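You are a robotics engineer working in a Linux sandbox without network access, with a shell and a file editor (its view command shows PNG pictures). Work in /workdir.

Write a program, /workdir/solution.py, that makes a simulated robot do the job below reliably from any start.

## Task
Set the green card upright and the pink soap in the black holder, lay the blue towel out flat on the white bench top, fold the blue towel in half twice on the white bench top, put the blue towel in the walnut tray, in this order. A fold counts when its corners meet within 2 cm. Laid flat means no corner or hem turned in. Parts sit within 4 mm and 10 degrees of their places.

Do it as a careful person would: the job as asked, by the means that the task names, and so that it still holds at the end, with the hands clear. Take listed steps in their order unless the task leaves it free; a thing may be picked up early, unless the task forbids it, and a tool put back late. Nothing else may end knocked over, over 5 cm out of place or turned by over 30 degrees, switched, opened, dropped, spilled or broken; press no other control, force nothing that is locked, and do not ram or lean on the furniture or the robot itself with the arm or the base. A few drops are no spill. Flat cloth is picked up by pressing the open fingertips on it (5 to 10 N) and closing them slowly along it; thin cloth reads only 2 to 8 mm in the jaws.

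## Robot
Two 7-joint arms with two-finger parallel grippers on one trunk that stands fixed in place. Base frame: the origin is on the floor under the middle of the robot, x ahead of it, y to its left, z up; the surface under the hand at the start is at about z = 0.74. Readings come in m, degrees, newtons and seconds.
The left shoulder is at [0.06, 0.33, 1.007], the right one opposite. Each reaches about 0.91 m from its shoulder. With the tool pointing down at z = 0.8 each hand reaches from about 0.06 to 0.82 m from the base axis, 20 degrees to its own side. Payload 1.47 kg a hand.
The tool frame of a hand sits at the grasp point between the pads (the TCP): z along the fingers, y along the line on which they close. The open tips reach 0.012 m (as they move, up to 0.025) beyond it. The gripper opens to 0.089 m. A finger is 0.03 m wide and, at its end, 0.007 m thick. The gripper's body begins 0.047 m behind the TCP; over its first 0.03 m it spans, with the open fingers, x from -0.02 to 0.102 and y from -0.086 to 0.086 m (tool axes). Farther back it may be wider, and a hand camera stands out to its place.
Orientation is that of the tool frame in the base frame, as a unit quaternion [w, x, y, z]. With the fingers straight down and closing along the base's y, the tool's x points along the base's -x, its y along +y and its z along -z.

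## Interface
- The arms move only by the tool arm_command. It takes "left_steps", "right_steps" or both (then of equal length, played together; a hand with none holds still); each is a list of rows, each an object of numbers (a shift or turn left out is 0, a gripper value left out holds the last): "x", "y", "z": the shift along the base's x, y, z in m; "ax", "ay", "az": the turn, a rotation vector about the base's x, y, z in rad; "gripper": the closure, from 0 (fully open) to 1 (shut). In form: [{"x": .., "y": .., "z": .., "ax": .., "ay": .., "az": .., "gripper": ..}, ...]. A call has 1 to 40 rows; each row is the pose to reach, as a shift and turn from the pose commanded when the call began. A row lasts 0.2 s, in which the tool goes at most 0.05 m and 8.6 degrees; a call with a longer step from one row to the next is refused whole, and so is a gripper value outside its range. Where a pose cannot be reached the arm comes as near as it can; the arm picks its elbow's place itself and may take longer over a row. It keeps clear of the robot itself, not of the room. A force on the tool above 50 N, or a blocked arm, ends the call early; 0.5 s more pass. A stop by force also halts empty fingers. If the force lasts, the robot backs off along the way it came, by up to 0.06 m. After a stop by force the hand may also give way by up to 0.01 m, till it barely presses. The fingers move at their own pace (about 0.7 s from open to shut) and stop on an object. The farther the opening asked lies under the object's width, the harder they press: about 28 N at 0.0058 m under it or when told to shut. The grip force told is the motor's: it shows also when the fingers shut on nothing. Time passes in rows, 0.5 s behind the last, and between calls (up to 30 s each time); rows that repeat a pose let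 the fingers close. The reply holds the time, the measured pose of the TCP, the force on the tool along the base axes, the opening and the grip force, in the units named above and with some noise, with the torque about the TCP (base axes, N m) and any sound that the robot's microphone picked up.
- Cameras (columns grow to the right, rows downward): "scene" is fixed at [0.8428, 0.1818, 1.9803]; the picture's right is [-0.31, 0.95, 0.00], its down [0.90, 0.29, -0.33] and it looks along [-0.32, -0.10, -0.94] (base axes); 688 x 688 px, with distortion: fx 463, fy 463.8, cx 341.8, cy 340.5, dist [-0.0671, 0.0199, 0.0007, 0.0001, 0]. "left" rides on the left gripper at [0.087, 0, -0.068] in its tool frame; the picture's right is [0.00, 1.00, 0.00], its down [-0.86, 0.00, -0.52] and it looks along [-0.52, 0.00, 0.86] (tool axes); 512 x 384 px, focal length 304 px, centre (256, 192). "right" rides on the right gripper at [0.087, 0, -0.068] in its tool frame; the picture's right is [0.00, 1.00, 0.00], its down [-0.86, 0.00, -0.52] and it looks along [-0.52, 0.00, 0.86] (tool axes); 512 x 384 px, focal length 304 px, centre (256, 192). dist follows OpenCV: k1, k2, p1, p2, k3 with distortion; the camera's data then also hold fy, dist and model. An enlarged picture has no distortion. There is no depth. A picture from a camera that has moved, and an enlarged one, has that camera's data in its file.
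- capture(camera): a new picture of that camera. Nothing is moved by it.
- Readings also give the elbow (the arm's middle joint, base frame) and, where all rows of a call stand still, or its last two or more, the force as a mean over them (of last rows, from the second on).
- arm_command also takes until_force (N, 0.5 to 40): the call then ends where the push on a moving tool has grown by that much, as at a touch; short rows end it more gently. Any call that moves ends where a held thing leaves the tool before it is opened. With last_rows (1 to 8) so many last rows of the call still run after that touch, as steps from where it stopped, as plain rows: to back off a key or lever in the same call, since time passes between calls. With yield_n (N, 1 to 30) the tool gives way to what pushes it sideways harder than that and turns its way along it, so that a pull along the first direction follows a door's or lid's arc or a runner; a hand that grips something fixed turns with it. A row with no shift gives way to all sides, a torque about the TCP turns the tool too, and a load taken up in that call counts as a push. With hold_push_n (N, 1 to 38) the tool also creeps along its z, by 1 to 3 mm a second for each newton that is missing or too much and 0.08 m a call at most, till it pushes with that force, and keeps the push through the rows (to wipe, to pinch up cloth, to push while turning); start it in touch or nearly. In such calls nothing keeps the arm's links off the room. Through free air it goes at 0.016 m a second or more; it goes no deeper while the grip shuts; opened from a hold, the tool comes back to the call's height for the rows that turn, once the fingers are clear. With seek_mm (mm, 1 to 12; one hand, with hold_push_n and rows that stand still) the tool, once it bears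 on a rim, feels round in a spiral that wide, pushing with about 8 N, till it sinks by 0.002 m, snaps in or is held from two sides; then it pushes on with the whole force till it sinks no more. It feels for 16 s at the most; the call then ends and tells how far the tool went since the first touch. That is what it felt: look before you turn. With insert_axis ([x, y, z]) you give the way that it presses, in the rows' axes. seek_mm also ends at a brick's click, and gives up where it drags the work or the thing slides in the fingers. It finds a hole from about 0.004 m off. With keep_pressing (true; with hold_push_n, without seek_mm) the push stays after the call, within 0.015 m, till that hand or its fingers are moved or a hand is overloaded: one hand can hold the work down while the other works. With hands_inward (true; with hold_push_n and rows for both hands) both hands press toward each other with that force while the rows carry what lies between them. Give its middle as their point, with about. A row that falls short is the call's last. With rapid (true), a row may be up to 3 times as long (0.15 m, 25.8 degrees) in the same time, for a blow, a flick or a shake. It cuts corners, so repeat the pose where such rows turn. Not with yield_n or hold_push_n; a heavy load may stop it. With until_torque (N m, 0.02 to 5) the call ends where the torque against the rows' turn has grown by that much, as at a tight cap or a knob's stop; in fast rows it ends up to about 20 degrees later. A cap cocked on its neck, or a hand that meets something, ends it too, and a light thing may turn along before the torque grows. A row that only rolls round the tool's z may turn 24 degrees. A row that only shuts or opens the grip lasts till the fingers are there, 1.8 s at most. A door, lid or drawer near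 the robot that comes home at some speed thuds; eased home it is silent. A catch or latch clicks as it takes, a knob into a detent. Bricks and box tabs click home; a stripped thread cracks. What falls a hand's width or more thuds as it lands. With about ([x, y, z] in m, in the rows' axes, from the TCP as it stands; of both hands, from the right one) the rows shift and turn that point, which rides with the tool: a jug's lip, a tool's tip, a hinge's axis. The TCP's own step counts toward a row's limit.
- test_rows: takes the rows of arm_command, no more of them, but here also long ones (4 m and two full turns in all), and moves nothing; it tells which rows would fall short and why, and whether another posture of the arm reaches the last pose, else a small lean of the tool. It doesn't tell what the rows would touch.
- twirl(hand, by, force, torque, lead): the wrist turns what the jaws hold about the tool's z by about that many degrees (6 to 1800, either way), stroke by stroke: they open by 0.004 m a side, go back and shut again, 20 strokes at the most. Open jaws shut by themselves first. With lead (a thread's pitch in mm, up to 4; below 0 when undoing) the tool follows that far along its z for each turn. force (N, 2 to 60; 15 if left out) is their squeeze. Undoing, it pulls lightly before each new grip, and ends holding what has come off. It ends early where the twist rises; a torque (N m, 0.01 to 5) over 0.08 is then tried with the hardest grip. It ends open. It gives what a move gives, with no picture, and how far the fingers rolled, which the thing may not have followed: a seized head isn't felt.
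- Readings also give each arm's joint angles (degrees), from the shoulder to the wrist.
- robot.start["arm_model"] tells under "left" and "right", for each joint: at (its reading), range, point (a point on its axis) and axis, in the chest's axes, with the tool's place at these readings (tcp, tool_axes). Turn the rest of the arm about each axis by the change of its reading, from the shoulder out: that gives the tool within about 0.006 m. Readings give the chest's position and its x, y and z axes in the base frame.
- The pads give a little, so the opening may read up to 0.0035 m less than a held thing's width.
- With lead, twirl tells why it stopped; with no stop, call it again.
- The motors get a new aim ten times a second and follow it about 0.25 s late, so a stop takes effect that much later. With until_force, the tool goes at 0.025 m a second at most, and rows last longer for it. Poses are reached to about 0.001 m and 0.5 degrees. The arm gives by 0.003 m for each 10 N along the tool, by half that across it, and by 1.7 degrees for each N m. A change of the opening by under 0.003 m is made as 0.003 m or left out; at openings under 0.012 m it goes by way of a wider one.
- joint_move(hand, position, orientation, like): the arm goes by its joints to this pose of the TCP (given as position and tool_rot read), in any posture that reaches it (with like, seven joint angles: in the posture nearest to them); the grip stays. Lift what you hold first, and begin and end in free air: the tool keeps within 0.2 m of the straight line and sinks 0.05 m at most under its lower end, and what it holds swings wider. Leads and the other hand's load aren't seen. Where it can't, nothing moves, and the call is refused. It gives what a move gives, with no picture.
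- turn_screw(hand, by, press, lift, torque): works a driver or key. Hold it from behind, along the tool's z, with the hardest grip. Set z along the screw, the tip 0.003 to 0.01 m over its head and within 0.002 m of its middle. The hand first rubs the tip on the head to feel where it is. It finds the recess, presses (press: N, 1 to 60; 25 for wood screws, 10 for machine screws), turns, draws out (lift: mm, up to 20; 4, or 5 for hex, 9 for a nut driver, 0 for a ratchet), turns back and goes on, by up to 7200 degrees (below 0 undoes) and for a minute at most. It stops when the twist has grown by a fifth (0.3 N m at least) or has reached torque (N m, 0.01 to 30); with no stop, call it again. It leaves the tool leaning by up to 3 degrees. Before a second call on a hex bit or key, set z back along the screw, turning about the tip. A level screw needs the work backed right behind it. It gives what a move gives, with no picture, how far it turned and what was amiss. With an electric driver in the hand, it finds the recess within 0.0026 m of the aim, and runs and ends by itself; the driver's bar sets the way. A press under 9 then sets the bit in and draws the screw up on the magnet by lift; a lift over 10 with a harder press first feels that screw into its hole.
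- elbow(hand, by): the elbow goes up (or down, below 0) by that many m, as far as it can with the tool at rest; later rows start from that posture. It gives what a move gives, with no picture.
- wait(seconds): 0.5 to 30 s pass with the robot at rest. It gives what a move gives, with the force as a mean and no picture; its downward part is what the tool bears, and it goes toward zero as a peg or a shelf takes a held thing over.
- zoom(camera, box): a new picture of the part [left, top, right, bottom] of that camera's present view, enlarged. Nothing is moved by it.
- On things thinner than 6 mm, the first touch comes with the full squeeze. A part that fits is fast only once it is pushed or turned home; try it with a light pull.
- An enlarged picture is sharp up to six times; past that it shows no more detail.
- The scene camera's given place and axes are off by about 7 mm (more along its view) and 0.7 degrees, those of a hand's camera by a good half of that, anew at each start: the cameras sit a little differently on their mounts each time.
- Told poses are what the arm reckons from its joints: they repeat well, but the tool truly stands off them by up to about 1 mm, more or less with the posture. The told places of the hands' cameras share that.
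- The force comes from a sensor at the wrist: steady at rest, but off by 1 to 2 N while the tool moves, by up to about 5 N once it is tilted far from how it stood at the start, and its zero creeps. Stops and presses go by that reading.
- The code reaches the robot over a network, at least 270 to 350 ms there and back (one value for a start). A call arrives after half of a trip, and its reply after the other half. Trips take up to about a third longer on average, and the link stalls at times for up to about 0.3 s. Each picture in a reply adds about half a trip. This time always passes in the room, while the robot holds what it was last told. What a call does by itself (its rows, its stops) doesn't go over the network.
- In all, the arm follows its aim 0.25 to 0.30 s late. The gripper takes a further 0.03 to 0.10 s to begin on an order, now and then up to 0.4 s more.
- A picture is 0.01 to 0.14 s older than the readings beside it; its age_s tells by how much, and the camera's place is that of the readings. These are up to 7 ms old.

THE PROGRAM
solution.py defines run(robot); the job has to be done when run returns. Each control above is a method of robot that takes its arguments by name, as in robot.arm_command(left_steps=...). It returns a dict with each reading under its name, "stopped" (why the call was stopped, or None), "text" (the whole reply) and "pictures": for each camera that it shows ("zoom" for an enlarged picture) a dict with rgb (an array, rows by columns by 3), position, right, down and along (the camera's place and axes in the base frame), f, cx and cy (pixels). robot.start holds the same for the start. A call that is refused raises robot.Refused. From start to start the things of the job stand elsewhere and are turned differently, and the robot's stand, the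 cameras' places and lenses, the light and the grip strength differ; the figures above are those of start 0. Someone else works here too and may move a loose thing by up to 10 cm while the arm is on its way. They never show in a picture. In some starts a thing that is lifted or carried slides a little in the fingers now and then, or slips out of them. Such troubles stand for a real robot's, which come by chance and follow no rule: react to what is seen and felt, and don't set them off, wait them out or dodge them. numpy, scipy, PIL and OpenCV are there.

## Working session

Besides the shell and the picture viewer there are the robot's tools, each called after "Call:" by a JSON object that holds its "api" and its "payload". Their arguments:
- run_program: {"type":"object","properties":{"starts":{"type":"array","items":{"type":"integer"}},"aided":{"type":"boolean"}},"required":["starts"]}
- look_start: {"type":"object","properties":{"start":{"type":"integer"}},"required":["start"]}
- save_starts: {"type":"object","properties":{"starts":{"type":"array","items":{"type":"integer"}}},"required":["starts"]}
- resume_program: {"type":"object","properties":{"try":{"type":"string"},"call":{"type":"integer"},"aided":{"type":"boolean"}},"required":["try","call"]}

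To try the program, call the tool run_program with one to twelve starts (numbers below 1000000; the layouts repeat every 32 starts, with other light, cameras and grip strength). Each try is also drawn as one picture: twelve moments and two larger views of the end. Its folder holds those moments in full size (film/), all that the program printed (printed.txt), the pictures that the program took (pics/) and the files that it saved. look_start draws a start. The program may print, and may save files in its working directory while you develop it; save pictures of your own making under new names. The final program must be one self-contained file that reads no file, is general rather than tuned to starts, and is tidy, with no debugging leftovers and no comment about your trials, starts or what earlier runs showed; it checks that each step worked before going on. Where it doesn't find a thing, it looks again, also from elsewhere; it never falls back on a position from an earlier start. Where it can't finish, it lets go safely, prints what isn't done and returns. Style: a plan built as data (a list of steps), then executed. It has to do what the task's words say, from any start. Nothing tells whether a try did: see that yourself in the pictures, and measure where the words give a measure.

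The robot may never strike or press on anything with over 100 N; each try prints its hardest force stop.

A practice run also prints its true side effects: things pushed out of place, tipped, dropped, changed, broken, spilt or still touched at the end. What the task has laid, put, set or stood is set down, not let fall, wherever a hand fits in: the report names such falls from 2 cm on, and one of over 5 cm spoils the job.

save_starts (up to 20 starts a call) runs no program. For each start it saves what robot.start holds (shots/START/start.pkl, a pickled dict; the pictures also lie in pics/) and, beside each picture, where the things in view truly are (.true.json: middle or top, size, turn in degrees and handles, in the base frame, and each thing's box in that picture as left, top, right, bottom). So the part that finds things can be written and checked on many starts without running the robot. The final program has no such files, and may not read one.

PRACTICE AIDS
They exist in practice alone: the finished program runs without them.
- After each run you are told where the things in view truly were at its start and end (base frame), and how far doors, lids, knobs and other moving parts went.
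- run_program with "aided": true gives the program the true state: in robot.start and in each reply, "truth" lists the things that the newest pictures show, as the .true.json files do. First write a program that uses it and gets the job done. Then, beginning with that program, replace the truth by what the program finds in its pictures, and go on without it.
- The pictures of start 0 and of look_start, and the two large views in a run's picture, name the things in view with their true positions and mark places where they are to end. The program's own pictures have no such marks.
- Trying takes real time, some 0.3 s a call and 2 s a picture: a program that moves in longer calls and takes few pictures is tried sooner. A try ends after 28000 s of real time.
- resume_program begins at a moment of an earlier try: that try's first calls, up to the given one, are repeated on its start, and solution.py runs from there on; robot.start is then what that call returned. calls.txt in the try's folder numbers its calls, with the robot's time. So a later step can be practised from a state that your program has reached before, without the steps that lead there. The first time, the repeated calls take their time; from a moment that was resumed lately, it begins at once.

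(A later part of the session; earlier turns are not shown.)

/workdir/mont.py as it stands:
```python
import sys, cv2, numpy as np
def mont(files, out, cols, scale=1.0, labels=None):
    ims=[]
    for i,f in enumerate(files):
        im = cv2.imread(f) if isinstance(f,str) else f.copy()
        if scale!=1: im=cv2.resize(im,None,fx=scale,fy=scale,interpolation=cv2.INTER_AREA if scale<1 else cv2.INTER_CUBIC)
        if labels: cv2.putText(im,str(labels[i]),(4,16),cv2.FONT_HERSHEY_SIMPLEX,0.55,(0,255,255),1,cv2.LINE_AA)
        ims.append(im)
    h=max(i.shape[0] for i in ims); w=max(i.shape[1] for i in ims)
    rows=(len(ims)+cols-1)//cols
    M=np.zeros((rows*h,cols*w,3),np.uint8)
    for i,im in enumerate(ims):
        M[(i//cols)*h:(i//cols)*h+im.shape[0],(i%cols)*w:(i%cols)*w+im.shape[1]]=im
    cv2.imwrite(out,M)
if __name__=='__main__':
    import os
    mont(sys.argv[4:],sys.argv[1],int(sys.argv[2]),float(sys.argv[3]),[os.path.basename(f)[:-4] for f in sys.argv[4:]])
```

```bash
cd /workdir; cat src/i_flat.py dev.py; cat lg.sh ed.py
```

```text
# ---------------------------------------------------------------- laying the towel out

class Spreader:
    """Lays the towel out flat: it finds its way to the two corners of a short hem, lifts them and draws the rest out."""

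    def __init__(self, cloth):
        self.cloth, self.rig, self.station = cloth, cloth.rig, cloth.station

    def flat_site(self):
        reaches = [(h, (end * (LENGTH / 2 - 0.03), SIDE[h] * 0.13), limit)
                   for h in HANDS for end, limit in ((1, 0.82), (-1, 0.74))]
        return self.cloth.site(LENGTH, WIDTH, reaches)

    def short_hem(self, outline):
        """Two free corners joined by a whole short hem, for the left hand and the right, or None."""
        options = []
        for left, right in product([c for c in outline.corners if c.doubt < 3], repeat=2):
            line = right.tip - left.tip
            along = unit(line)
            if not 0.25 < np.linalg.norm(line) < 0.315 or min((left.edges @ along).max(), (right.edges @ -along).max()) < 0.94:
                continue
            cost = (self.cloth.approach("left", Pinch.hem(left, along))[0] + left.doubt + 3 * (1 + along[1])
                    + self.cloth.approach("right", Pinch.hem(right, -along))[0] + right.doubt)
            options.append((cost, {"left": left, "right": right}))
        cost, pair = min(options, key=lambda option: option[0], default=(99, None))
        return pair if cost < 12 else None

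    def take_hem(self, pair):
        along = unit(pair["right"].tip - pair["left"].tip)
        self.cloth.take_corners(pair, lambda hand, corner: Pinch.hem(corner, along * SIDE[hand]))

    def reach_for(self, hand, corner):
        """Pinches a corner. Returns whether it is a single layer; else lets go of it."""
        try:
            self.cloth.take_corners({hand: corner}, lambda _, seen: Pinch.corner(seen))
            if self.rig.opening(hand) < 0.0065:
                return True
        except Trouble as trouble:
            log('  no corner', trouble)  # DEV
        self.cloth.let_go([hand])
        return False

    def haul(self, outline):
        """Draws the heap to where both hands get at it, and so also changes its shape."""
        goal = self.cloth.site(0.34, 0.34, [(h, (0.1, 0.0), 0.68) for h in HANDS]).origin[:2]
        depth = ndimage.distance_transform_edt(outline.mask) * outline.grid.cell
        places = outline.grid.places((depth > 0.025) & (depth < 0.035))
        middle = outline.points.mean(0)
        way = goal - middle if np.linalg.norm(goal - middle) > 0.05 else direction(np.random.uniform(0, 360)) * 0.08
        place = places[np.argmax(places @ way)]
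        options = [(*self.cloth.approach(h, Pinch(place, direction(a), 0.06)), h, a) for h in HANDS for a in (0, 45, 90, 135)]
        _, facing, pose, hand, angle = min(options, key=lambda option: option[0])
        self.rig.travel({hand: pose.but(z=TOP + 0.07, opening=pose.opening)})
        self.rig.move({hand: [pose]}, 0.025, until_force=3)
        self.cloth.squeeze({hand: Pinch(place, direction(angle), 0.06)}, {hand: facing})
        self.rig.go({hand: [self.rig.leaning(hand, pose.but(at_height(way * share, 0.0), z=TOP + z))
                            for share, z in ((0.1, 0.07), (0.9, 0.07), (1.0, 0.03))]}, 0.15)
        self.cloth.let_go([hand])

    def take_first(self, outline):
        """Takes a free corner, if it can be with the hand that has the longer way to the towel. Returns the hand."""
        far = {h: np.linalg.norm(self.cloth.centre - self.rig.chain[h].shoulder[:2]) for h in HANDS}
        options = [(self.cloth.approach(h, Pinch.corner(c))[0] + c.doubt + 25 * max(far[other(h)] - 0.62, 0), h, c)
                   for h in HANDS for c in outline.corners]
        for cost, hand, corner in sorted(options, key=lambda option: option[0])[:2]:
            if cost < 9 and self.reach_for(hand, corner):
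                return hand
        return None

    def take_second(self, anchor):
        """Takes another corner with the free hand, best one that a short hem joins to the held one."""
        hand, held, options = other(anchor), self.rig.position(anchor)[:2], []
        for corner in self.cloth.look().corners:
            span = np.linalg.norm(held - corner.tip)
            joined = span < 0.3 and (corner.edges @ unit(held - corner.tip)).max() > 0.9
            if span > 0.14 and corner.doubt < 3.5:
                options.append((self.cloth.approach(hand, Pinch.corner(corner))[0] + corner.doubt + 3 * (not joined), corner))
        return any(cost < 11 and self.reach_for(hand, corner) for cost, corner in sorted(options, key=lambda o: o[0])[:2])

    def trail(self, anchor, twist):
        """Lets the towel hang from one corner and draws it out towards the robot."""
        reaches = [(anchor, (0.25, 0.0), 0.72), (other(anchor), (0.22, 0.0), 0.72), (anchor, (-0.25, 0.0), 0.7)]
        site = self.cloth.site(0.5, 0.22, reaches, overhang=0.25)
        self.cloth.raise_grips()
        stops = [(0.22, 0.55), (0.25, 0.5), (-0.2, 0.08), (-0.25, 0.04)]
        self.cloth.carry([(site.outward((x, 0.0, z)), site.yaw, 0.0) for x, z in stops], twist=twist)
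        self.cloth.centre = site.origin[:2]

    def hang(self):
        """Lifts the two held corners and finds out how far apart they are."""
        site = self.flat_site()
        self.cloth.raise_grips()
        middle, _, span = self.cloth.edge()
        self.cloth.carry([(site.outward((-0.08, 0.0, 0.44)), site.yaw, float(np.clip(span, 0.2, 0.42)))])
        return self.cloth.stretch(0.52)

    def lay_wide(self):
        """Lays a long hem or a diagonal down, so that the other corners show, and keeps one end. Returns that hand."""
        site = self.cloth.site(0.3, 0.33, [(h, (0.12, SIDE[h] * 0.13), 0.72) for h in HANDS], overhang=0.08)
        stops = [(0.16, 0.36), (0.18, 0.31), (-0.11, 0.06), (-0.16, 0.025)]
        self.cloth.carry([(site.outward((x, 0.0, z)), site.yaw, 0.29) for x, z in stops])
        self.cloth.centre = site.origin[:2]
        hand = min(HANDS, key=lambda h: np.linalg.norm(site.outward((0.12, -SIDE[h] * 0.15, 0.0)) - self.rig.chain[h].shoulder))
        self.cloth.let_go([hand])
        return other(hand)

    def gather(self, outline):
        """Works from any free corner to the two corners of a short hem. Returns their span."""
        anchor = self.take_first(outline)
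        if not anchor:
            self.haul(outline)
            raise Trouble("no free corner of the towel can be had")
        for twist in (0, 90, -60, 150):
            self.trail(anchor, twist * -SIDE[anchor])
            for _ in range(3):
                if not self.take_second(anchor):
                    break
                span = self.hang()
                if 0.2 < span < 0.29:
                    return span
                anchor = self.lay_wide()
        raise Trouble("no second corner of the towel shows")

    def draw_out(self, span):
        """Draws the towel, held by a short hem, away from the robot onto the bench."""
        site, end = self.flat_site(), LENGTH / 2 - 0.03
        stops = [(end - 0.46, 0.45), (end - 0.45, 0.41), (end - 0.07, 0.05), (end, 0.014)]
        self.cloth.carry([(site.outward((x, 0.0, z)), site.yaw, span - 0.004) for x, z in stops])
        self.cloth.let_go(HANDS)
        self.cloth.centre = site.origin[:2]

    def spread(self):
        outline = self.cloth.look()
        pair = self.short_hem(outline)
        if pair:
            self.take_hem(pair)
            span = self.hang()
        else:
            span = self.gather(outline)
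        self.draw_out(span)
import glob, os, time, json
for _f in sorted(glob.glob('/workdir/src/*.py')):
    exec(compile(open(_f).read(), _f, 'exec'), globals())
np.set_printoptions(precision=4, suppress=True, linewidth=200)
def truth(r, name):
    st = r.state if hasattr(r,'state') else r
    for t in st.get('truth') or []:
        if t['name']==name: return t
def proj(p, X):
    v=np.asarray(X)-p['position']; return np.array([p['cx']+p['f']*(v@p['right'])/(v@p['along']), p['cy']+p['f']*(v@p['down'])/(v@p['along'])])
def szoom(rig, X, half=0.25):
    p=rig.robot.start['pictures']['scene'] if 'scene' in rig.robot.start['pictures'] else None
    if p is None:
        p=rig.call('capture',camera='scene')['pictures']['scene']; rig.robot.start['pictures']['scene']=p
    u,w=proj(p,X); s=half*p['f']/((np.asarray(X)-p['position'])@p['along'])
    return rig.call('zoom',camera='scene',box=[int(max(u-s,0)),int(max(w-s,0)),int(min(u+s,688)),int(min(w+s,688))])
def log(*a):
    print(*a,file=open('log.txt','a'))
def show(rig, tag):
    s=rig.state
    log(f"[{s['clock']:.1f} rt{time.time()-T0:.0f}] {tag} {(s.get('stopped') or '')[:70]}", *[f"{h[0]}: p={rig.position(h).round(3)} F={rig.force(h)} o={rig.opening(h)}" for h in HANDS])
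T0=time.time()

def xpinch(rig, poses, force=6, opening=0.04, n=2):
    rig.move({h:[p.but(z=max(p.position[2]+0.05,0.83),opening=opening),p] for h,p in poses.items()})
    P={h:p.but(z=0.748) for h,p in poses.items()}
    rig.move({h:[p] for h,p in P.items()},speed=0.1)
    P={h:rig.pose(h) for h in poses}
    rig.play({h:[p]*3+[p.but(opening=o) for o in np.linspace(opening,0,n+1)[1:]] for h,p in P.items()},hold_push_n=force); show(rig,'pinched')
def near_heading(rig,h,pos,hd):
    az=rig.chain[h].azimuth(pos); return az+wrap(hd-az,180)
def park(rig):
    rig.move({'left':[Pose([0.25,0.55,1.0],45,opening=0.04)],'right':[Pose([0.25,-0.55,1.0],-45,opening=0.04)]})
def tc(rig):
    t=truth(rig,'blue towel'); C=np.array(t['own_corners']); log('  corners',C.tolist(),'open',t['lies_open'],'top',t['top_z'],'edges',np.linalg.norm(C-np.roll(C,-1,0),axis=1).round(3)); return C
def variant():
    n=int(open('/workdir/variant').read()); open('/workdir/variant','w').write(str(n+1)); log('variant',n); return n
def look(rig,half=0.3):
    c=truth(rig,'blue towel')['centre']; szoom(rig,c,half); return tc(rig)
def aside(rig,hands=HANDS):
    rig.move({h:[Pose([0.30,0.42*(1 if h=='left' else -1),0.95],rig.pose(h).heading,opening=0.04)] for h in hands})

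def autolean(rig,h,p):
    d=np.asarray(p)-rig.chain[h].shoulder; r=np.linalg.norm(d[:2])
    for l in np.radians(np.arange(0,62,2)):
        if math.hypot(r-0.272*math.sin(l)-0.076*math.cos(l), d[2]+0.272*math.cos(l)-0.076*math.sin(l))<0.62: break
    return unit(d[:2])*math.degrees(l)
def xfold(rig,src,dst,opening=0.04,inset=0.014,short=0.047,peak=0.35,zend=0.755,lean0=0):
    P={}; d={}
    for h in src:
        d[h]=unit(dst[h]-src[h]); p=at_height(src[h]+d[h]*inset,0.78)
        hd=near_heading(rig,h,p,angle_of(d[h])+90)
        P[h]=Pose(p,hd,direction(hd)*(lean0.get(h,0) if lean0 else 0))
    xpinch(rig,P,opening=opening)
    way={}
    for h in src:
        a=P[h].position[:2]; b=dst[h]-d[h]*short; L=np.linalg.norm(b-a)
        pts=[at_height(a+(b-a)*(0.5*(1-np.cos(t))/2+0.5*t/np.pi),0.745+(zend-0.745)*t/np.pi+peak*L*np.sin(t)) for t in np.linspace(0,np.pi,9)[1:]]
        way[h]=[P[h].but(position=q,lean=autolean(rig,h,q)) for q in pts]
    rig.move(way,speed=0.15); show(rig,'over'); look(rig,0.25)
    rig.move({h:[rig.pose(h).but(opening=0.04)]+[rig.pose(h).but(z=0.88,lean=autolean(rig,h,rig.pose(h).but(z=0.88).position))] for h in src},speed=0.2); show(rig,'released')
    aside(rig,list(src))
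def epinch(rig,h,edge,d,force,opening,tilt,gap=0.003,z=0.752,sweep=0.0):
    p=at_height(edge+d*(opening/2-gap),z); P=Pose(p,near_heading(rig,h,p,angle_of(d)+90),d*tilt)
    rig.move({h:[P.but(z=0.81,opening=opening),P]})
    rig.play({h:[P]*4+[P.but(opening=opening*(1-s),shift=at_height(d*sweep*s,0)) for s in (0.33,0.67,1)]+[P.but(opening=0,shift=at_height(d*sweep,0))]},hold_push_n=force)
    show(rig,f'pinch F{force} o{opening} t{tilt} g{gap} s{sweep}')
    return P
def fold2(rig,h,src,dst,mode,opening=0.05,F=10,short=0.06,peak=0.45,zend=0.775,endlean=0,inset=None):
    d=unit(dst-src)
    p=at_height(src+d*(inset if inset is not None else opening/2+0.002 if mode=='A' else 0.018),0.752)
    P=Pose(p,near_heading(rig,h,p,angle_of(d)+(90 if mode=='A' else 0)))
    rig.move({h:[P.but(z=0.83,opening=opening),P]})
    rig.play({h:[P]*4+[P.but(opening=opening*s) for s in (0.5,0)]},hold_push_n=F); show(rig,'pinched')
    a=p[:2]; b=dst-d*short; L=np.linalg.norm(b-a)
    ts=np.linspace(0,np.pi,9)[1:]
    pts=[at_height(a+(b-a)*(0.5*(1-np.cos(t))/2+0.5*t/np.pi),0.748+(zend-0.748)*t/np.pi+peak*L*np.sin(t)) for t in ts]
    rig.move({h:[P.but(position=q,lean=autolean(rig,h,q)-d*endlean*t/np.pi) for q,t in zip(pts,ts)]},speed=0.15); show(rig,'over'); rig.call('capture',camera=h); tc(rig)
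    Q=rig.pose(h)
    rig.move({h:[Q.but(opening=0.06),Q.but(z=0.88,lean=autolean(rig,h,Q.but(z=0.88).position))]},speed=0.2)
    aside(rig,[h])

def hzoom(rig,h,X,half):
    A=rig.tool(h).axes; pos=rig.tool(h).origin+A@[0.087,0,-0.068]
    p=dict(position=pos,right=A@[0,1,0],down=A@[-0.857,0,-0.515],along=A@[-0.515,0,0.857],f=304,cx=256,cy=192)
    u,w=proj(p,X); s=half*304/((np.asarray(X)-pos)@p['along'])
    u=np.clip(u,s,512-s); w=np.clip(w,0.75*s,384-0.75*s)
    return rig.call('zoom',camera=h,box=[int(u-s),int(w-0.75*s),int(u+s),int(w+0.75*s)])

def spread(C):
    return np.linalg.norm(C[:,None,:2]-C[None,:,:2],axis=2).max().round(4)
def press_close(rig,P,F,op):
    Q={h:rig.pose(h) for h in P}
    rig.play({h:[q]*5+[q.but(opening=op*s) for s in (0.75,0.5,0.25,0)] for h,q in Q.items()},hold_push_n=F); show(rig,'pinched')
def arc(a,b,z0,z1,peak,n=8):
    L=np.linalg.norm(b-a); ts=np.linspace(0,np.pi,n+1)[1:]
    return [at_height(a+(b-a)*(0.5*(1-np.cos(t))/2+0.5*t/np.pi),z0+(z1-z0)*t/np.pi+peak*L*np.sin(t)) for t in ts], ts/np.pi
def rot2(a): return np.array([[np.cos(np.radians(a)),-np.sin(np.radians(a))],[np.sin(np.radians(a)),np.cos(np.radians(a))]])
def offs(rig,ref):
    t=truth(rig,'blue towel'); C=np.array(t['own_corners'])[:,:2]; Q=np.array(t['corners'])[:,:2]
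    E=Q-np.roll(Q,1,0); a=np.degrees(np.angle(np.sum(np.linalg.norm(E,axis=1)*np.exp(4j*np.arctan2(E[:,1],E[:,0]))))/4); a=ref+wrap(a-ref,90)
    o=(C-C.mean(0))@rot2(a)*1000
    log('  offs',o.round(0).astype(int).tolist(),'ang',round(a),'spread',spread(C),'open',t['lies_open'],'top',t['top_z'],'centre',t['centre']); return o
def apinch(rig,P,d,op,w,F,n=8):
    Q={h:rig.pose(h) for h in P}; D={h:at_height(d[h] if isinstance(d,dict) else d,0) for h in P}
    rig.play({h:[q]*6+[q.but(opening=op-(op-w)*s,shift=D[h]*(op-w)*s/2) for s in np.linspace(0,1,n+1)[1:]]+[q.but(opening=0,shift=D[h]*(op-w)/2)] for h,q in Q.items()},hold_push_n=F); show(rig,'pinched')
def fit(rig,h,p): return p.but(lean=autolean(rig,h,p.position),opening=p.opening)
def home(rig,hands=HANDS):
    for h in hands:
        s=1 if h=='left' else -1
        P=Pose([0.30,0.52*s,1.0],38*s); q=rig.chain[h].solve(P.tcp,P.axes)
        x,y,z,w=Rotation.from_matrix(P.axes).as_quat()
        try: rig.call('joint_move',hand=h,position=P.tcp.tolist(),orientation=[w,x,y,z],like=np.degrees(q).tolist())
        except rig.robot.Refused as e: log('refused',e)
        log('home',h,rig.state['clock'],rig.joints(h),rig.state['stopped'])

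import pickle, traceback
_call=Rig.call
def _counted(self,control,**a):
    r=_call(self,control,**a); self.n=getattr(self,'n',0)+1
    if control=='arm_command' and ('short' in r['text'] or 'not reach' in r['text']): log('   TEXT',self.n,r['text'][:300].replace('\n',' '))
    return r
Rig.call=_counted
SHAPES={s.name:s for s in (HOLDER,CARD,SOAP,TRAY)}
def checkpoint(st,tag='',extra=None):
    n=st.rig.n; log(f'[{st.rig.state["clock"]:.0f} rt{time.time()-T0:.0f}] CK {n} {tag}')
    pickle.dump(dict(n=n,pics=st.pics,mount={h:(f.origin,f.axes) for h,f in st.eyes.mount.items()},cast=st.eyes.cast,offset=st.eyes.offset,low=st.bench.low,
        things={s.name:(f.origin,f.axes) for s,f in st.things.items()},held={h:(s.name,g.origin,g.axes) for h,(s,g) in st.held.items()},clutter=st.clutter,heap=st.heap,extra=extra,clock=st.rig.state['clock'],tcp=st.rig.tool('left').origin),open(f'ck_{n}.pkl','wb'))
def station(robot):
    if robot.start['clock']<0.01:
        st=Station(robot); st.pics=robot.start['pictures']; st.extra=None; return st,True
    for f in sorted(glob.glob('/workdir/runs/*/ck_*.pkl'),reverse=True):
        if f.split('/')[3].split('_start')[1].split('_')[0]!=os.getcwd().split('_start')[1].split('_')[0]: continue
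        d=pickle.load(open(f,'rb'))
        if abs(d['clock']-robot.start['clock'])<1.5 and np.linalg.norm(d['tcp']-robot.start['left_position'])<0.003: break
    else: raise Exception('no checkpoint %s'%robot.start['clock'])
    log('resumed',f)
    robot.start['pictures']=d['pics']; st=Station(robot); st.pics=d['pics']; st.rig.n=d['n']
    st.eyes.mount={h:Frame(*v) for h,v in d['mount'].items()}; st.eyes.cast=d['cast']; st.eyes.offset=d['offset']; st.bench.low=d['low']
    st.things={SHAPES[n]:Frame(*v) for n,v in d['things'].items()}; st.held={h:(SHAPES[n],Frame(o,a)) for h,(n,o,a) in d['held'].items()}
    st.clutter=d['clutter']; st.heap=d['heap']; st.extra=d['extra']; return st,False
def load(run,n,cam=None):
    f=glob.glob(f'/workdir/runs/{run}/pics/{n:03d}_*.json'); f=[x for x in f if 'true' not in x][0]; p=json.load(open(f)); p['rgb']=cv2.imread(f[:-5]+'.png')[...,::-1]
    v=View(p); ck=sorted(glob.glob(f'/workdir/runs/{run}/ck_*.pkl')) or sorted(glob.glob(f'/workdir/runs/*_start{run.split("start")[1]}/ck_*.pkl'))
    if ck:
        d=pickle.load(open(ck[-1],'rb')); cam=cam or ('scene' if v.position[2]>1.6 else 'left'); v.cast=d['cast'][cam]
        v.position=v.position+(d['offset'][cam] if cam=='scene' else (v.axes@d['mount'][cam][1].T)@d['offset'][cam])
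        v.bench=Bench.__new__(Bench); v.bench.low=d['low']
    return v
def dev_parts(F,hand,part,holder):
    T={t['name']:t for t in F.rig.state.get('truth') or []}; tool=F.rig.tool(hand); g=F.station.held[hand][1]
    if part.shape.name in T and HOLDER.name in T:
        log('   err(tool axes) held',((tool@g).outward(UP*part.shape.size[2]/2)-T[part.shape.name]['centre'])@tool.axes*1000,'holder',(holder.origin+UP*0.015-T[HOLDER.name]['centre'])@tool.axes*1000)
def dev_draw(v,O,C=None,size=400,z=TOP+0.005):
    im=np.ascontiguousarray(O.grid.from_above(v,z)[0][...,::-1]); im=np.clip(im*(200/max(np.percentile(im,90),60)),0,255).astype(np.uint8); im[~O.seen]//=2
    k=size/im.shape[0]; im=cv2.resize(im,None,fx=k,fy=k,interpolation=cv2.INTER_AREA)
    P=lambda p: tuple(np.round(O.grid.index(p)*k).astype(int).tolist())
    for c in O.corners[:5]:
        if c.doubt>7: continue
        col=(0,200,0) if c.doubt<2 else (0,165,255)
        for e,l in zip(c.edges,c.lengths): cv2.line(im,P(c.tip),P(c.tip+e*min(l,0.08)),col,1,cv2.LINE_AA)
        cv2.putText(im,'%.1f'%c.doubt,tuple(np.add(P(c.tip),-c.inward*16+[-12,4]).astype(int).tolist()),0,0.45,(0,0,255),1,cv2.LINE_AA)
    if C is not None:
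        for i,c in enumerate(C): cv2.putText(im,str(i),tuple(np.add(P(c),(-4,4)).tolist()),0,0.4,(0,255,255),1,cv2.LINE_AA)
    return im
def dev_truth(c):
    t=truth(c.rig,'blue towel'); return (np.array(t['own_corners']),t['lies_open']) if t and 'own_corners' in t else (None,None)
def dev_outline(c,view,O):
    C,op=dev_truth(c); n=c.rig.n
    cv2.imwrite(f'o_{n:03d}.png',dev_draw(view,O,C))
    log(f'[{c.rig.state["clock"]:.0f} rt{time.time()-T0:.0f}] look {n} area {O.area/LENGTH/WIDTH:.2f} open {op}',*['| %.1f %s'%(k.doubt,'' if C is None else '#%d d%.0f'%(np.linalg.norm(C[:,:2]-k.tip,axis=1).argmin(),1000*np.linalg.norm(C[:,:2]-k.tip,axis=1).min())) for k in O.corners[:4] if k.doubt<6])
def dev_corner(c,hand,view,O,corner,near):
    C,op=dev_truth(c); n=c.rig.n
    cv2.imwrite(f'c_{n:03d}.png',dev_draw(view,O,C,250))
    if not near: return log('  close',n,hand,'none')
    k=near[0]; log('  close',n,hand,'doubt %.1f moved'%k.doubt,((k.tip-corner.tip)*1000).round(),'' if C is None else '#%d d%.1f'%(np.linalg.norm(C[:,:2]-k.tip,axis=1).argmin(),1000*np.linalg.norm(C[:,:2]-k.tip,axis=1).min()))
#!/bin/bash
# lg.sh RUN [starts]
r=$1; shift
for d in runs/${r}_start*; do s=${d##*start}; if [ $# -gt 0 ] && ! [[ " $* " == *" $s "* ]]; then continue; fi; echo "== $s"; grep -v -E '^(in hand|   err|lowered|true up)' $d/log.txt | sed -E 's/F=\[[^]]*\] //g; s/ +/ /g; s/; the commanded.*one//' | cut -c1-${W:-170}; done
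def sub(f,*pairs):
    f='/workdir/src/'+f if '/' not in f else f
    s=open(f).read()
    for a,b in zip(pairs[::2],pairs[1::2]):
        assert s.count(a)==1,(f,a,s.count(a))
        s=s.replace(a,b)
    open(f,'w').write(s)
```

```bash
cd /workdir; W=200 ./lg.sh 047 52 57 | tail -90; cat sheet.py; ls runs/047_start52 | head -50
```

```text
== 52
seated green card 1.0 [-1.5111 -0.896 0.7231] 0.8500727631209898 0.12307916760346416
TROUBLE the pink soap is not in the hand
seated pink soap 1.0 [ 0.9037 -4.1229 1.467 ] 0.10957968828658272 -0.06674434943687402
[126 rt125] CK 66 parts done
[126 rt128] look 68 area 0.35 open 0.34 | 0.1 #2 d3 | 4.7 #0 d38 | 5.5 #1 d45 | 6.0 #3 d5
 close 70 left doubt 0.3 moved [-1. -2.] #2 d0.9
[138.7 rt142] pinched l: p=[0.696 0.104 0.743] o=0.0048 r: p=[ 0.299 -0.52 1. ] o=0.07
 site 0.5 0.65 -45 [0.5116 0.1582]
[148 rt170] look 75 area 0.39 open 0.41 | 0.2 #1 d2 | 1.5 #0 d94 | 3.0 #0 d2
 close 77 right doubt 0.1 moved [-0. -3.] #1 d1.0
[159.2 rt198] pinched l: p=[0.335 0.334 0.781] o=0.0044 r: p=[0.62 0.09 0.744] o=0.0044
 site 0.44 0.18 0 [ 0.6216 -0.0518]
[169.2 rt229] stretched 0.392 stopped in row 4 (left hand): the force on the tool changed by as much l: p=[0.542 0.144 1.18 ] o=0.0044 r: p=[ 0.542 -0.248 1.18 ] o=0.0037
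 site 0.3 -0.17 0 [0.4616 0.0682]
[180 rt261] look 86 area 0.06 open 0.15 | 2.8 #3 d32 | 5.1 #0 d63
 site 0.5 0.67 -45 [0.4916 0.0682]
[193 rt294] look 90 area 0.44 open 0.47 | 4.0 #3 d58
 site 0.5 0.67 -45 [0.4916 0.0682]
[211 rt341] look 95 area 0.44 open 0.44 | 0.4 #3 d0 | 3.8 #0 d67 | 5.8 #2 d126
 close 97 left doubt 0.0 moved [ 0. -1.] #3 d0.5
 TEXT 98 clock: 218.9 left_position: [0.6038, -0.0734, 0.8571] left_tool_rot: [0.001, 0.911, -0.413, 0.0] left_ft_force: [-0.1, -0.5, 0.5] left_ft_torque: [0.08, -0.01, 0.0] left_opening: 0.0405 left_
 no corner an arm fell short
 site 0.5 0.67 -45 [0.4916 0.0682]
 TEXT 100 clock: 222.2 left_position: [0.6039, -0.0732, 0.8959] left_tool_rot: [0.0, 0.911, -0.413, 0.0] left_ft_force: [-0.2, -0.3, 0.5] left_ft_torque: [0.07, -0.02, 0.0] left_opening: 0.0405 left_f
[222.2 rt367] TROUBLE an arm fell short l: p=[ 0.604 -0.073 0.871] o=0.0405 r: p=[0.314 0.245 0.786] o=0.0031
 TEXT 101 clock: 224.4 left_position: [0.6039, -0.0732, 0.896] left_tool_rot: [0.0, 0.911, -0.413, 0.0] left_ft_force: [0.0, -0.3, 0.6] left_ft_torque: [0.07, 0.0, 0.0] left_opening: 0.0405 left_finge
 TEXT 102 clock: 225.4 left_position: [0.6035, -0.0732, 0.8992] left_tool_rot: [0.0, 0.911, -0.413, 0.0] left_ft_force: [-0.4, -0.3, 0.8] left_ft_torque: [0.06, -0.06, -0.01] left_opening: 0.0405 left
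[231 rt380] look 105 area 0.42 open 0.42 | 0.1 #3 d0 | 5.1 #0 d63 | 5.9 #2 d126
 close 107 left doubt 0.0 moved [ 0. -1.] #3 d0.7
[246.8 rt404] pinched l: p=[ 0.605 -0.076 0.743] o=0.0041 r: p=[ 0.3 -0.52 1. ] o=0.0405
 site 0.5 0.65 -45 [0.5116 0.1582]
[250.9 rt415] TROUBLE stopped in row 6 (left hand): the held thing left the tool stopped in row 6 (left hand): the held thing left the tool; the comman l: p=[ 0.609 -0.07 0.879] o=0.0003 r: p=[ 0.3 -0
[257 rt423] look 114 area 0.42 open 0.43 | 0.9 #3 d2 | 2.4 #1 d30 | 2.7 #0 d57 | 4.9 #2 d122
 close 116 left doubt 3.0 moved [ 2. -3.] #0 d55.7
 close 117 right doubt 0.5 moved [-1. -0.] #3 d0.4
[268.7 rt442] pinched l: p=[0.534 0.114 0.747] o=0.0048 r: p=[ 0.638 -0.108 0.744] o=0.0054
 site 0.44 0.18 0 [ 0.6216 -0.0518]
[278.0 rt472] stretched 0.322 stopped in row 12 (left hand): the force on the tool changed by as muc l: p=[0.541 0.11 1.18 ] o=0.0048 r: p=[ 0.542 -0.213 1.18 ] o=0.0054
 site 0.44 0.18 0 [ 0.6216 -0.0518]
[294 rt513] look 126 area 0.80 open 0.79 | 0.0 #1 d2 | 0.3 #2 d3
[294 rt513] CK 126 spread
[294 rt515] look 127 area 0.80 open 0.79 | 0.0 #1 d2 | 0.1 #2 d3
 close 129 left doubt 0.0 moved [-0. -3.] #1 d0.5
[309.8 rt546] pinched l: p=[0.578 0.158 0.744] o=0.0 r: p=[ 0.3 -0.519 1. ] o=0.0405
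 no corner the fingers hold no cloth
 TEXT 134 clock: 320.2 left_position: [0.5803, 0.1698, 0.8889] left_tool_rot: [0.0, 0.399, 0.917, -0.006] left_ft_force: [3.7, 12.0, -2.1] left_ft_torque: [-0.59, 0.14, -0.05] left_opening: 0.0401 lef
 no corner an arm fell short
 site 0.34 1.53 0 [0.5616 0.0082]
 TEXT 136 clock: 324.9 left_position: [0.5838, 0.1649, 0.8998] left_tool_rot: [0.002, 0.571, 0.821, -0.011] left_ft_force: [9.9, 8.0, 3.3] left_ft_torque: [-0.8, 0.79, 0.46] left_opening: 0.0598 left_
[324.9 rt572] TROUBLE an arm fell short l: p=[0.584 0.164 0.875] o=0.0598 r: p=[0.55 0.099 0.877] o=0.0394
== 57
seated green card 1.0 [-0.7253 -1.7554 0.9268] 1.0174117649419165 -0.13967072338340358
seated pink soap 1.0 [ 0.8445 -1.4834 2.3863] 0.013199888914759959 -0.20074220008879706
[102 rt103] CK 56 parts done
[102 rt106] look 58 area 0.27 open 0.28 | 0.9 #2 d5 | 3.3 #3 d72 | 5.6 #2 d83
 close 60 right doubt 0.8 moved [-1. 5.] #2 d1.9
[115.0 rt121] pinched l: p=[0.3 0.52 1. ] o=0.0402 r: p=[0.578 0.098 0.744] o=0.0062
 site 0.5 0.79 -45 [0.4841 0.0567]
[140 rt197] look 68 area 0.31 open 0.34 | 0.3 #3 d5
 close 70 left doubt 0.2 moved [1. 5.] #3 d1.5
[155.9 rt255] pinched l: p=[0.507 0.203 0.744] o=0.0035 r: p=[0.307 0.233 0.78 ] o=0.0047
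 site 0.44 -0.15 0 [0.5341 0.0167]
[159.6 rt271] TROUBLE stopped in row 4 (left hand): the held thing left the tool stopped in row 4 (left hand): the held thing left the tool; the comman l: p=[0.512 0.199 0.899] o=0.0004 r: p=[0.315 0.
[170 rt286] look 78 area 0.38 open 0.41 | 0.0 #3 d5 | 5.5 #2 d18
 close 80 right doubt 0.0 moved [-0. 5.] #3 d0.3
[183.7 rt301] pinched l: p=[0.3 0.52 1. ] o=0.0406 r: p=[0.477 0.248 0.743] o=0.0031
 site 0.5 0.79 -45 [0.4841 0.0567]
[187.7 rt310] TROUBLE stopped in row 6 (right hand): the held thing left the tool stopped in row 6 (right hand): the held thing left the tool; the comma l: p=[0.3 0.52 1. ] o=0.0406 r: p=[0.481 0.236 
[199 rt323] look 88 area 0.45 open 0.46 | 0.3 #3 d5 | 5.3 #2 d6
 close 90 left doubt 0.3 moved [1. 6.] #3 d1.4
[210.3 rt339] pinched l: p=[0.526 0.265 0.744] o=0.0043 r: p=[ 0.301 -0.519 1. ] o=0.0402
 site 0.5 0.8 0 [0.4641 0.0267]
[222 rt379] look 96 area 0.50 open 0.52 | 0.3 #0 d4 | 1.7 #2 d6
 close 98 right doubt 0.2 moved [-1. 4.] #0 d0.2
[234.3 rt408] pinched l: p=[0.215 0.027 0.781] o=0.0035 r: p=[0.577 0.064 0.744] o=0.0043
 site 0.44 -0.15 0 [0.5341 0.0167]
[249.7 rt459] TROUBLE stopped in row 33 (left hand): the held thing left the tool stopped in row 33 (left hand): the held thing left the tool; the comma l: p=[0.279 0.143 0.999] o=0.0 r: p=[ 0.568 -0.
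[257 rt470] look 106 area 0.36 open 0.38 | 0.1 #3 d7 | 2.3 #1 d139 | 4.5 #0 d1
 close 108 right doubt 0.0 moved [-2. 5.] #3 d2.5
[268.3 rt487] pinched l: p=[0.3 0.52 0.999] o=0.0402 r: p=[0.461 0.128 0.744] o=0.0027
 site 0.5 0.79 -45 [0.4841 0.0567]
[271.9 rt498] TROUBLE stopped in row 3 (right hand): the held thing left the tool stopped in row 3 (right hand): the held thing left the tool; the comma l: p=[0.3 0.52 0.999] o=0.0402 r: p=[0.462 0.12
import sys,glob
from mont import *
pat=sys.argv[1:]; fs=[]
H=int(pat.pop(0)); cols=int(pat.pop(0))
for p in pat: fs+=[f for f in sorted(glob.glob(p)) if '/000_' not in f]
ims=[cv2.imread(f) for f in fs]
ims=[cv2.resize(i,(int(i.shape[1]*H/i.shape[0]),H),interpolation=cv2.INTER_AREA) for i in ims]
mont(ims,'v/a.png',cols,1,[f.split('/')[1].split('start')[-1]+':'+f.split('/')[-1][:-4] for f in fs])
c_070.png
c_077.png
c_097.png
c_107.png
c_116.png
c_117.png
c_129.png
calls.txt
ck_126.pkl
ck_66.pkl
film
film.png
log.txt
o_068.png
o_075.png
o_086.png
o_090.png
o_095.png
o_105.png
o_114.png
o_126.png
o_127.png
pics
printed.txt
solution.py
```

```bash
cd /workdir; python3 sheet.py 330 5 'runs/047_start52/o_*.png' 'runs/047_start57/o_*.png' 'runs/047_start35/o_*.png'
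```

```text
(no output)
```

View /workdir/v/a.png

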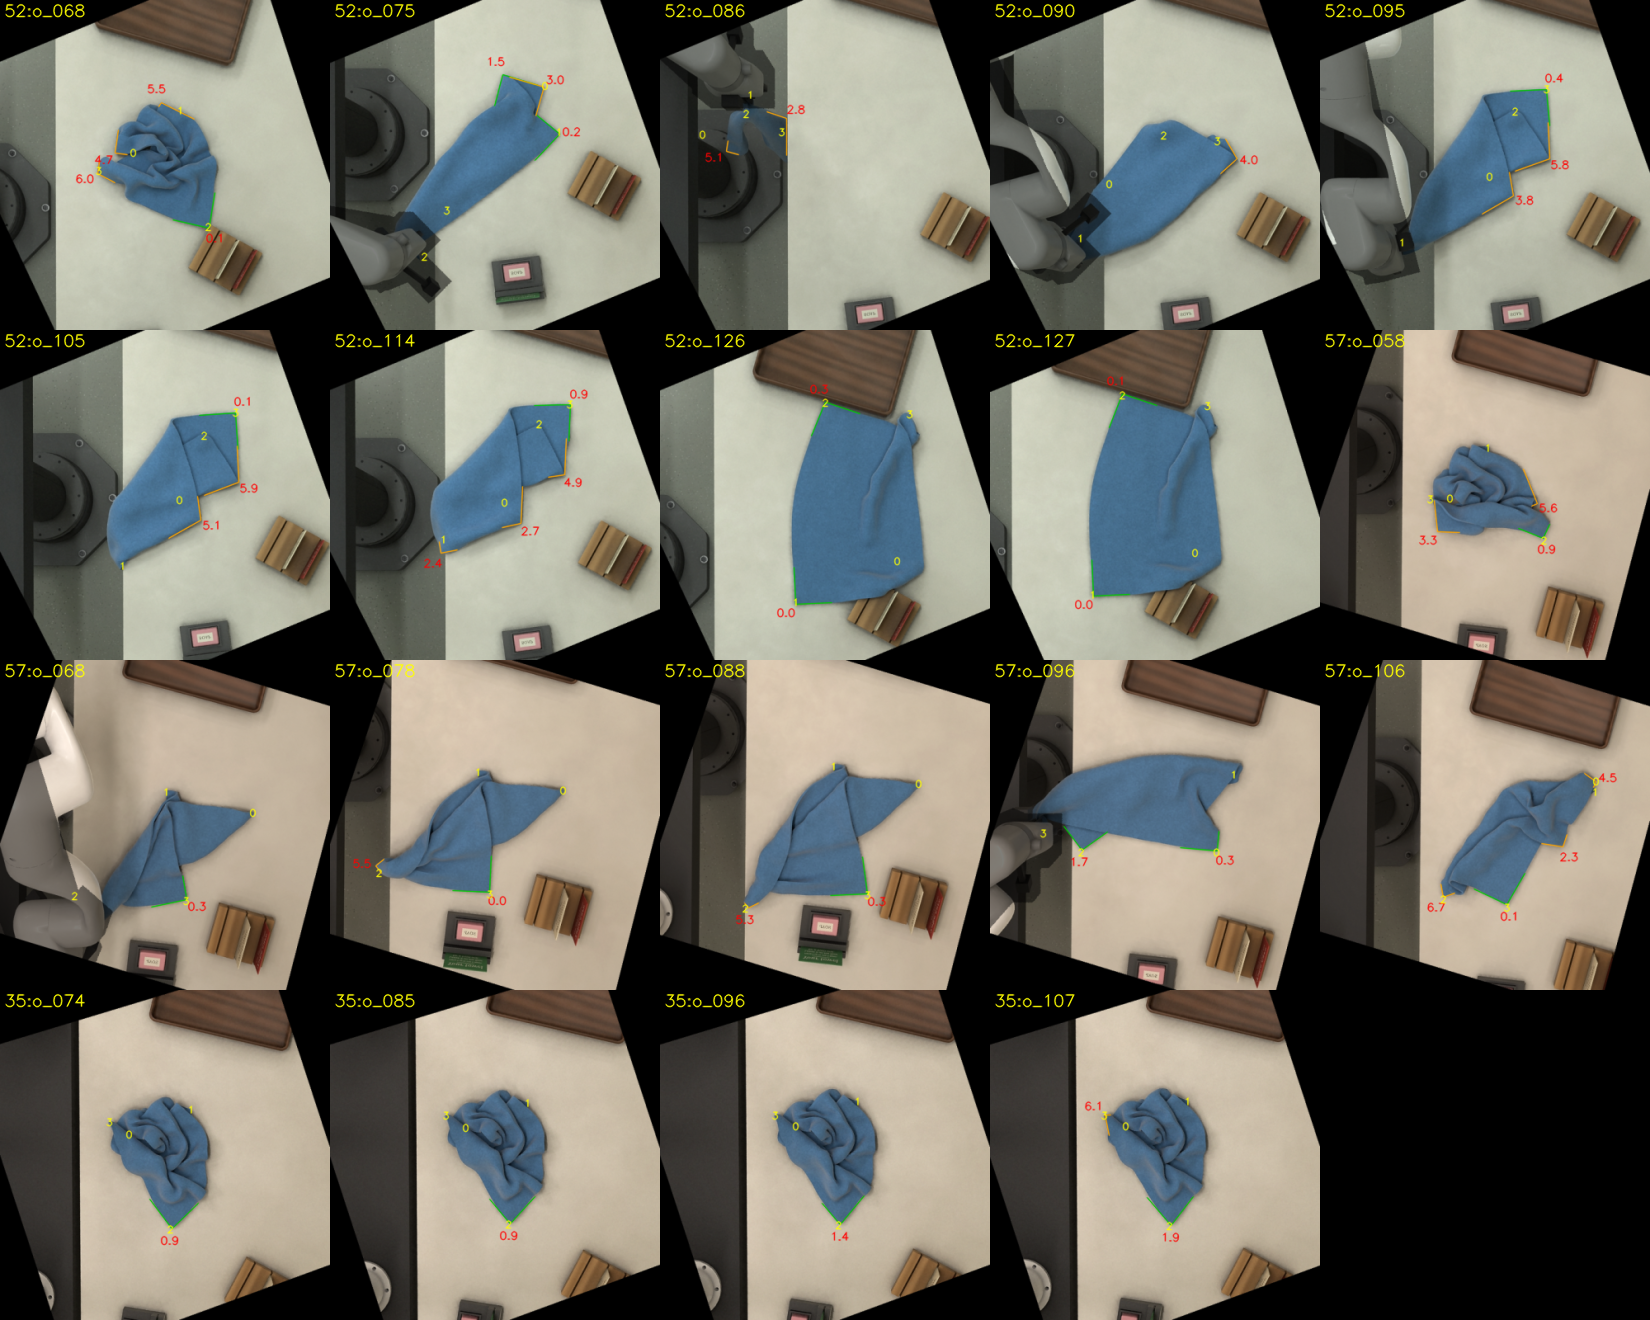

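```bash
cd /workdir; cat t13.py lay.py mont.py; ls shots | tr '\n' ' '
```

```text
exec(open('/workdir/dev.py').read())
from lay import layout, rect
def edge_pts(R): return np.vstack([np.linspace(a,b,12) for a,b in zip(R,np.roll(R,-1,0))])
def world(s):
    T=layout(s); b=T['white bench top']['top']; low=np.array(b[:2])-Bench.SIZE/2
    tr=T.get('walnut tray') or T['tray']; c=tr.get('centre',tr.get('top'))
    tray=edge_pts(rect(c,[0.31,0.225] if abs(wrap(tr['yaw'],180))<45 else [0.225,0.31],tr['yaw']))
    H=T['black holder']; hard=[edge_pts(rect(H['centre'],[0.104,0.092],H['yaw']))]
    G=T['green card']
    if 'oak card rack' in T: R=T['oak card rack']; hard.append(edge_pts(rect(R['centre'],R['size'],R['yaw'])))
    else: hard.append(edge_pts(rect(np.array(G['centre'][:2])+0.042*direction(G['yaw']+90),[0.1,0.126],G['yaw'])))
    return low,tray,np.vstack(hard)
if __name__=='__main__':
  print(layout(2)['oak card rack'],layout(2)['tray'],layout(5)['walnut tray'])
  for s in range(32):
    low,tray,hard=world(s)
    P=np.array(list(product(low[0]+np.arange(0.22,0.4,0.01),low[1]+np.arange(0.4,1.0,0.01),np.arange(-45,46,5))))
    ex=np.stack([np.cos(np.radians(P[:,2])),np.sin(np.radians(P[:,2]))],1); ey=np.stack([-ex[:,1],ex[:,0]],1); c=P[:,:2]
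    def gap(pts):
        d=pts[None]-c[:,None]; u=np.abs(np.einsum('npi,ni->np',d,ex))-0.22; v=np.abs(np.einsum('npi,ni->np',d,ey))-0.1475
        return np.maximum(u,v).min(1)
    near=c[:,0]-0.22*np.abs(ex[:,0])-0.1475*np.abs(ey[:,0])-low[0]
    gt,gh=gap(tray),gap(hard)
    rl=np.linalg.norm(c+0.195*ex+0.125*ey-[0.06,0.33],axis=1); rr=np.linalg.norm(c+0.195*ex-0.125*ey-[0.06,-0.33],axis=1)
    cost=np.maximum(np.maximum(rl,rr),0.7)+10*np.maximum(0.01-near,0)+10*np.maximum(0.01-gt,0)+10*np.maximum(0.02-gh,0)+0.0005*np.abs(P[:,2])
    i=np.argmin(cost); print(s,'xn %.2f'%low[0],P[i].round(2),'near %.3f tray %.3f hard %.3f reach %.2f %.2f'%(near[i],gt[i],gh[i],rl[i],rr[i]), '<<<' if max(rl[i],rr[i])>0.84 else '')
import json,glob,numpy as np,cv2
def layout(s):
    T={}
    for f in sorted(glob.glob(f'/workdir/shots/{s}/pics/000_*.true.json')):
        for t in json.load(open(f))['things']: T.setdefault(t['name'],t)
    return T
def rect(c,size,yaw):
    a=np.radians(yaw); R=np.array([[np.cos(a),-np.sin(a)],[np.sin(a),np.cos(a)]])
    return np.array(c[:2])+(np.array([[1,1],[1,-1],[-1,-1],[-1,1]])*np.array(size[:2])/2)@R.T
if __name__=='__main__':
    ims=[]
    S=190
    for s in range(32):
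        T=layout(s); im=np.full((int(1.2*S),int(1.6*S),3),255,np.uint8)
        b=T['white bench top']; y0=b['top'][1]
        P=lambda p: np.round(np.stack([(0.8+y0-np.asarray(p)[...,1])*S,(1.17-np.asarray(p)[...,0])*S],-1)).astype(np.int32)
        cv2.fillPoly(im,[P(rect(b['top'],b['size'],b['yaw']))],(225,225,225))
        for n,t in T.items():
            if n in('white bench top',): continue
            if n=='blue towel': cv2.polylines(im,[P(np.array(t['corners']))],True,(255,120,0),1); continue
            if 'size' not in t: continue
            c=t.get('centre',t.get('top')); 
            cv2.fillPoly(im,[P(rect(c,t['size'],t['yaw']))],{'tray':(30,60,120),'walnut tray':(30,60,120),'black holder':(0,0,0),'pink soap':(200,150,255)}.get(n,(0,150,200)))
        for sy,col in((0.33,(0,160,0)),(-0.33,(0,0,255))):
            for r in (0.72,0.85): cv2.circle(im,tuple(P([0.06,sy]).tolist()),int(r*S),col,1,cv2.LINE_AA)
            cv2.circle(im,tuple(P([0.06,sy]).tolist()),4,col,-1)
        cv2.putText(im,f"{s} {b['top'][0]:.2f} {y0:.2f}",(2,12),0,0.45,(0,0,0),1)
        cv2.rectangle(im,(0,0),(im.shape[1]-1,im.shape[0]-1),(0,0,0),1)
        ims.append(im)
    ims+=[ims[0]*0]*4
    cv2.imwrite('v/a.png',np.vstack([np.hstack(ims[i:i+6]) for i in range(0,36,6)]))
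import sys, cv2, numpy as np
def mont(files, out, cols, scale=1.0, labels=None):
    ims=[]
    for i,f in enumerate(files):
        im = cv2.imread(f) if isinstance(f,str) else f.copy()
        if scale!=1: im=cv2.resize(im,None,fx=scale,fy=scale,interpolation=cv2.INTER_AREA if scale<1 else cv2.INTER_CUBIC)
        if labels: cv2.putText(im,str(labels[i]),(4,16),cv2.FONT_HERSHEY_SIMPLEX,0.55,(0,255,255),1,cv2.LINE_AA)
        ims.append(im)
    h=max(i.shape[0] for i in ims); w=max(i.shape[1] for i in ims)
    rows=(len(ims)+cols-1)//cols
    M=np.zeros((rows*h,cols*w,3),np.uint8)
    for i,im in enumerate(ims):
        M[(i//cols)*h:(i//cols)*h+im.shape[0],(i%cols)*w:(i%cols)*w+im.shape[1]]=im
    cv2.imwrite(out,M)
if __name__=='__main__':
    import os
    mont(sys.argv[4:],sys.argv[1],int(sys.argv[2]),float(sys.argv[3]),[os.path.basename(f)[:-4] for f in sys.argv[4:]])
0 1 10 11 12 13 14 15 16 17 18 19 2 20 21 22 23 24 25 26 27 28 29 3 30 31 4 5 6 7 8 9 
```

```bash
cd /workdir; python3 lay.py; python3 t13.py | tail -32
```

```text
0 xn 0.38 [ 0.61 -0.    0.  ] near 0.010 tray 0.117 hard 0.069 reach 0.78 0.78 
1 xn 0.23 [ 0.47 -0.    0.  ] near 0.020 tray 0.019 hard 0.061 reach 0.64 0.64 
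2 xn 0.18 [ 0.42 -0.09  0.  ] near 0.020 tray 0.017 hard 0.136 reach 0.63 0.57 
3 xn 0.18 [ 0.42 -0.03  0.  ] near 0.020 tray 0.020 hard 0.133 reach 0.61 0.58 
4 xn 0.23 [ 0.47 -0.1   0.  ] near 0.020 tray 0.011 hard 0.152 reach 0.68 0.62 
5 xn 0.28 [ 0.51 -0.01  0.  ] near 0.010 tray 0.012 hard 0.097 reach 0.69 0.68 
6 xn 0.28 [  0.54   0.16 -15.  ] near 0.009 tray 0.019 hard 0.263 reach 0.71 0.71 
7 xn 0.28 [  0.55   0.3  -20.  ] near 0.013 tray 0.013 hard 0.040 reach 0.72 0.77 
8 xn 0.23 [  0.59  -0.05 -20.  ] near 0.103 tray 0.006 hard 0.011 reach 0.83 0.68 
9 xn 0.33 [  0.61   0.31 -25.  ] near 0.018 tray 0.018 hard 0.027 reach 0.78 0.81 
10 xn 0.23 [0.46 0.15 0.  ] near 0.010 tray 0.011 hard 0.108 reach 0.60 0.69 
11 xn 0.38 [ 0.61 -0.08  0.  ] near 0.010 tray 0.124 hard 0.020 reach 0.80 0.76 
12 xn 0.23 [ 0.48 -0.11  5.  ] near 0.018 tray 0.014 hard 0.024 reach 0.68 0.64 
13 xn 0.33 [ 0.56 -0.    0.  ] near 0.010 tray 0.161 hard 0.143 reach 0.73 0.73 
14 xn 0.38 [ 0.63 -0.02  5.  ] near 0.018 tray 0.007 hard 0.021 reach 0.79 0.80 
15 xn 0.23 [ 0.47 -0.13  0.  ] near 0.020 tray 0.014 hard 0.150 reach 0.70 0.61 
16 xn 0.38 [ 0.61 -0.    0.  ] near 0.010 tray 0.055 hard 0.060 reach 0.78 0.78 
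17 xn 0.33 [ 0.56 -0.09  0.  ] near 0.010 tray 0.029 hard 0.024 reach 0.76 0.71 
18 xn 0.28 [0.51 0.05 0.  ] near 0.010 tray 0.018 hard 0.073 reach 0.67 0.70 
19 xn 0.18 [ 0.42 -0.12  0.  ] near 0.020 tray 0.016 hard 0.092 reach 0.65 0.56 
20 xn 0.38 [ 0.61 -0.04  0.  ] near 0.010 tray 0.025 hard 0.023 reach 0.79 0.77 
21 xn 0.33 [0.56 0.07 0.  ] near 0.010 tray 0.012 hard 0.140 reach 0.71 0.75 
22 xn 0.23 [ 0.47 -0.08  0.  ] near 0.020 tray 0.017 hard 0.120 reach 0.67 0.62 
23 xn 0.38 [ 0.61 -0.02  0.  ] near 0.010 tray 0.046 hard 0.020 reach 0.78 0.77 
24 xn 0.33 [0.56 0.02 0.  ] near 0.010 tray 0.007 hard -0.002 reach 0.72 0.73 
25 xn 0.28 [ 0.51 -0.02  0.  ] near 0.010 tray 0.011 hard 0.108 reach 0.69 0.67 
26 xn 0.18 [0.42 0.04 0.  ] near 0.020 tray 0.019 hard 0.093 reach 0.58 0.61 
27 xn 0.33 [ 0.6  -0.22 15.  ] near 0.019 tray 0.020 hard 0.021 reach 0.80 0.77 
28 xn 0.23 [0.47 0.09 0.  ] near 0.020 tray 0.015 hard 0.130 reach 0.62 0.67 
29 xn 0.38 [ 0.67 -0.39 35.  ] near 0.025 tray 0.023 hard 0.024 reach 0.87 0.85 <<<
30 xn 0.43 [ 0.66 -0.08  0.  ] near 0.010 tray 0.134 hard 0.028 reach 0.85 0.81 <<<
31 xn 0.23 [  0.5   0.3 -20. ] near 0.013 tray 0.014 hard 0.022 reach 0.67 0.73 
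```

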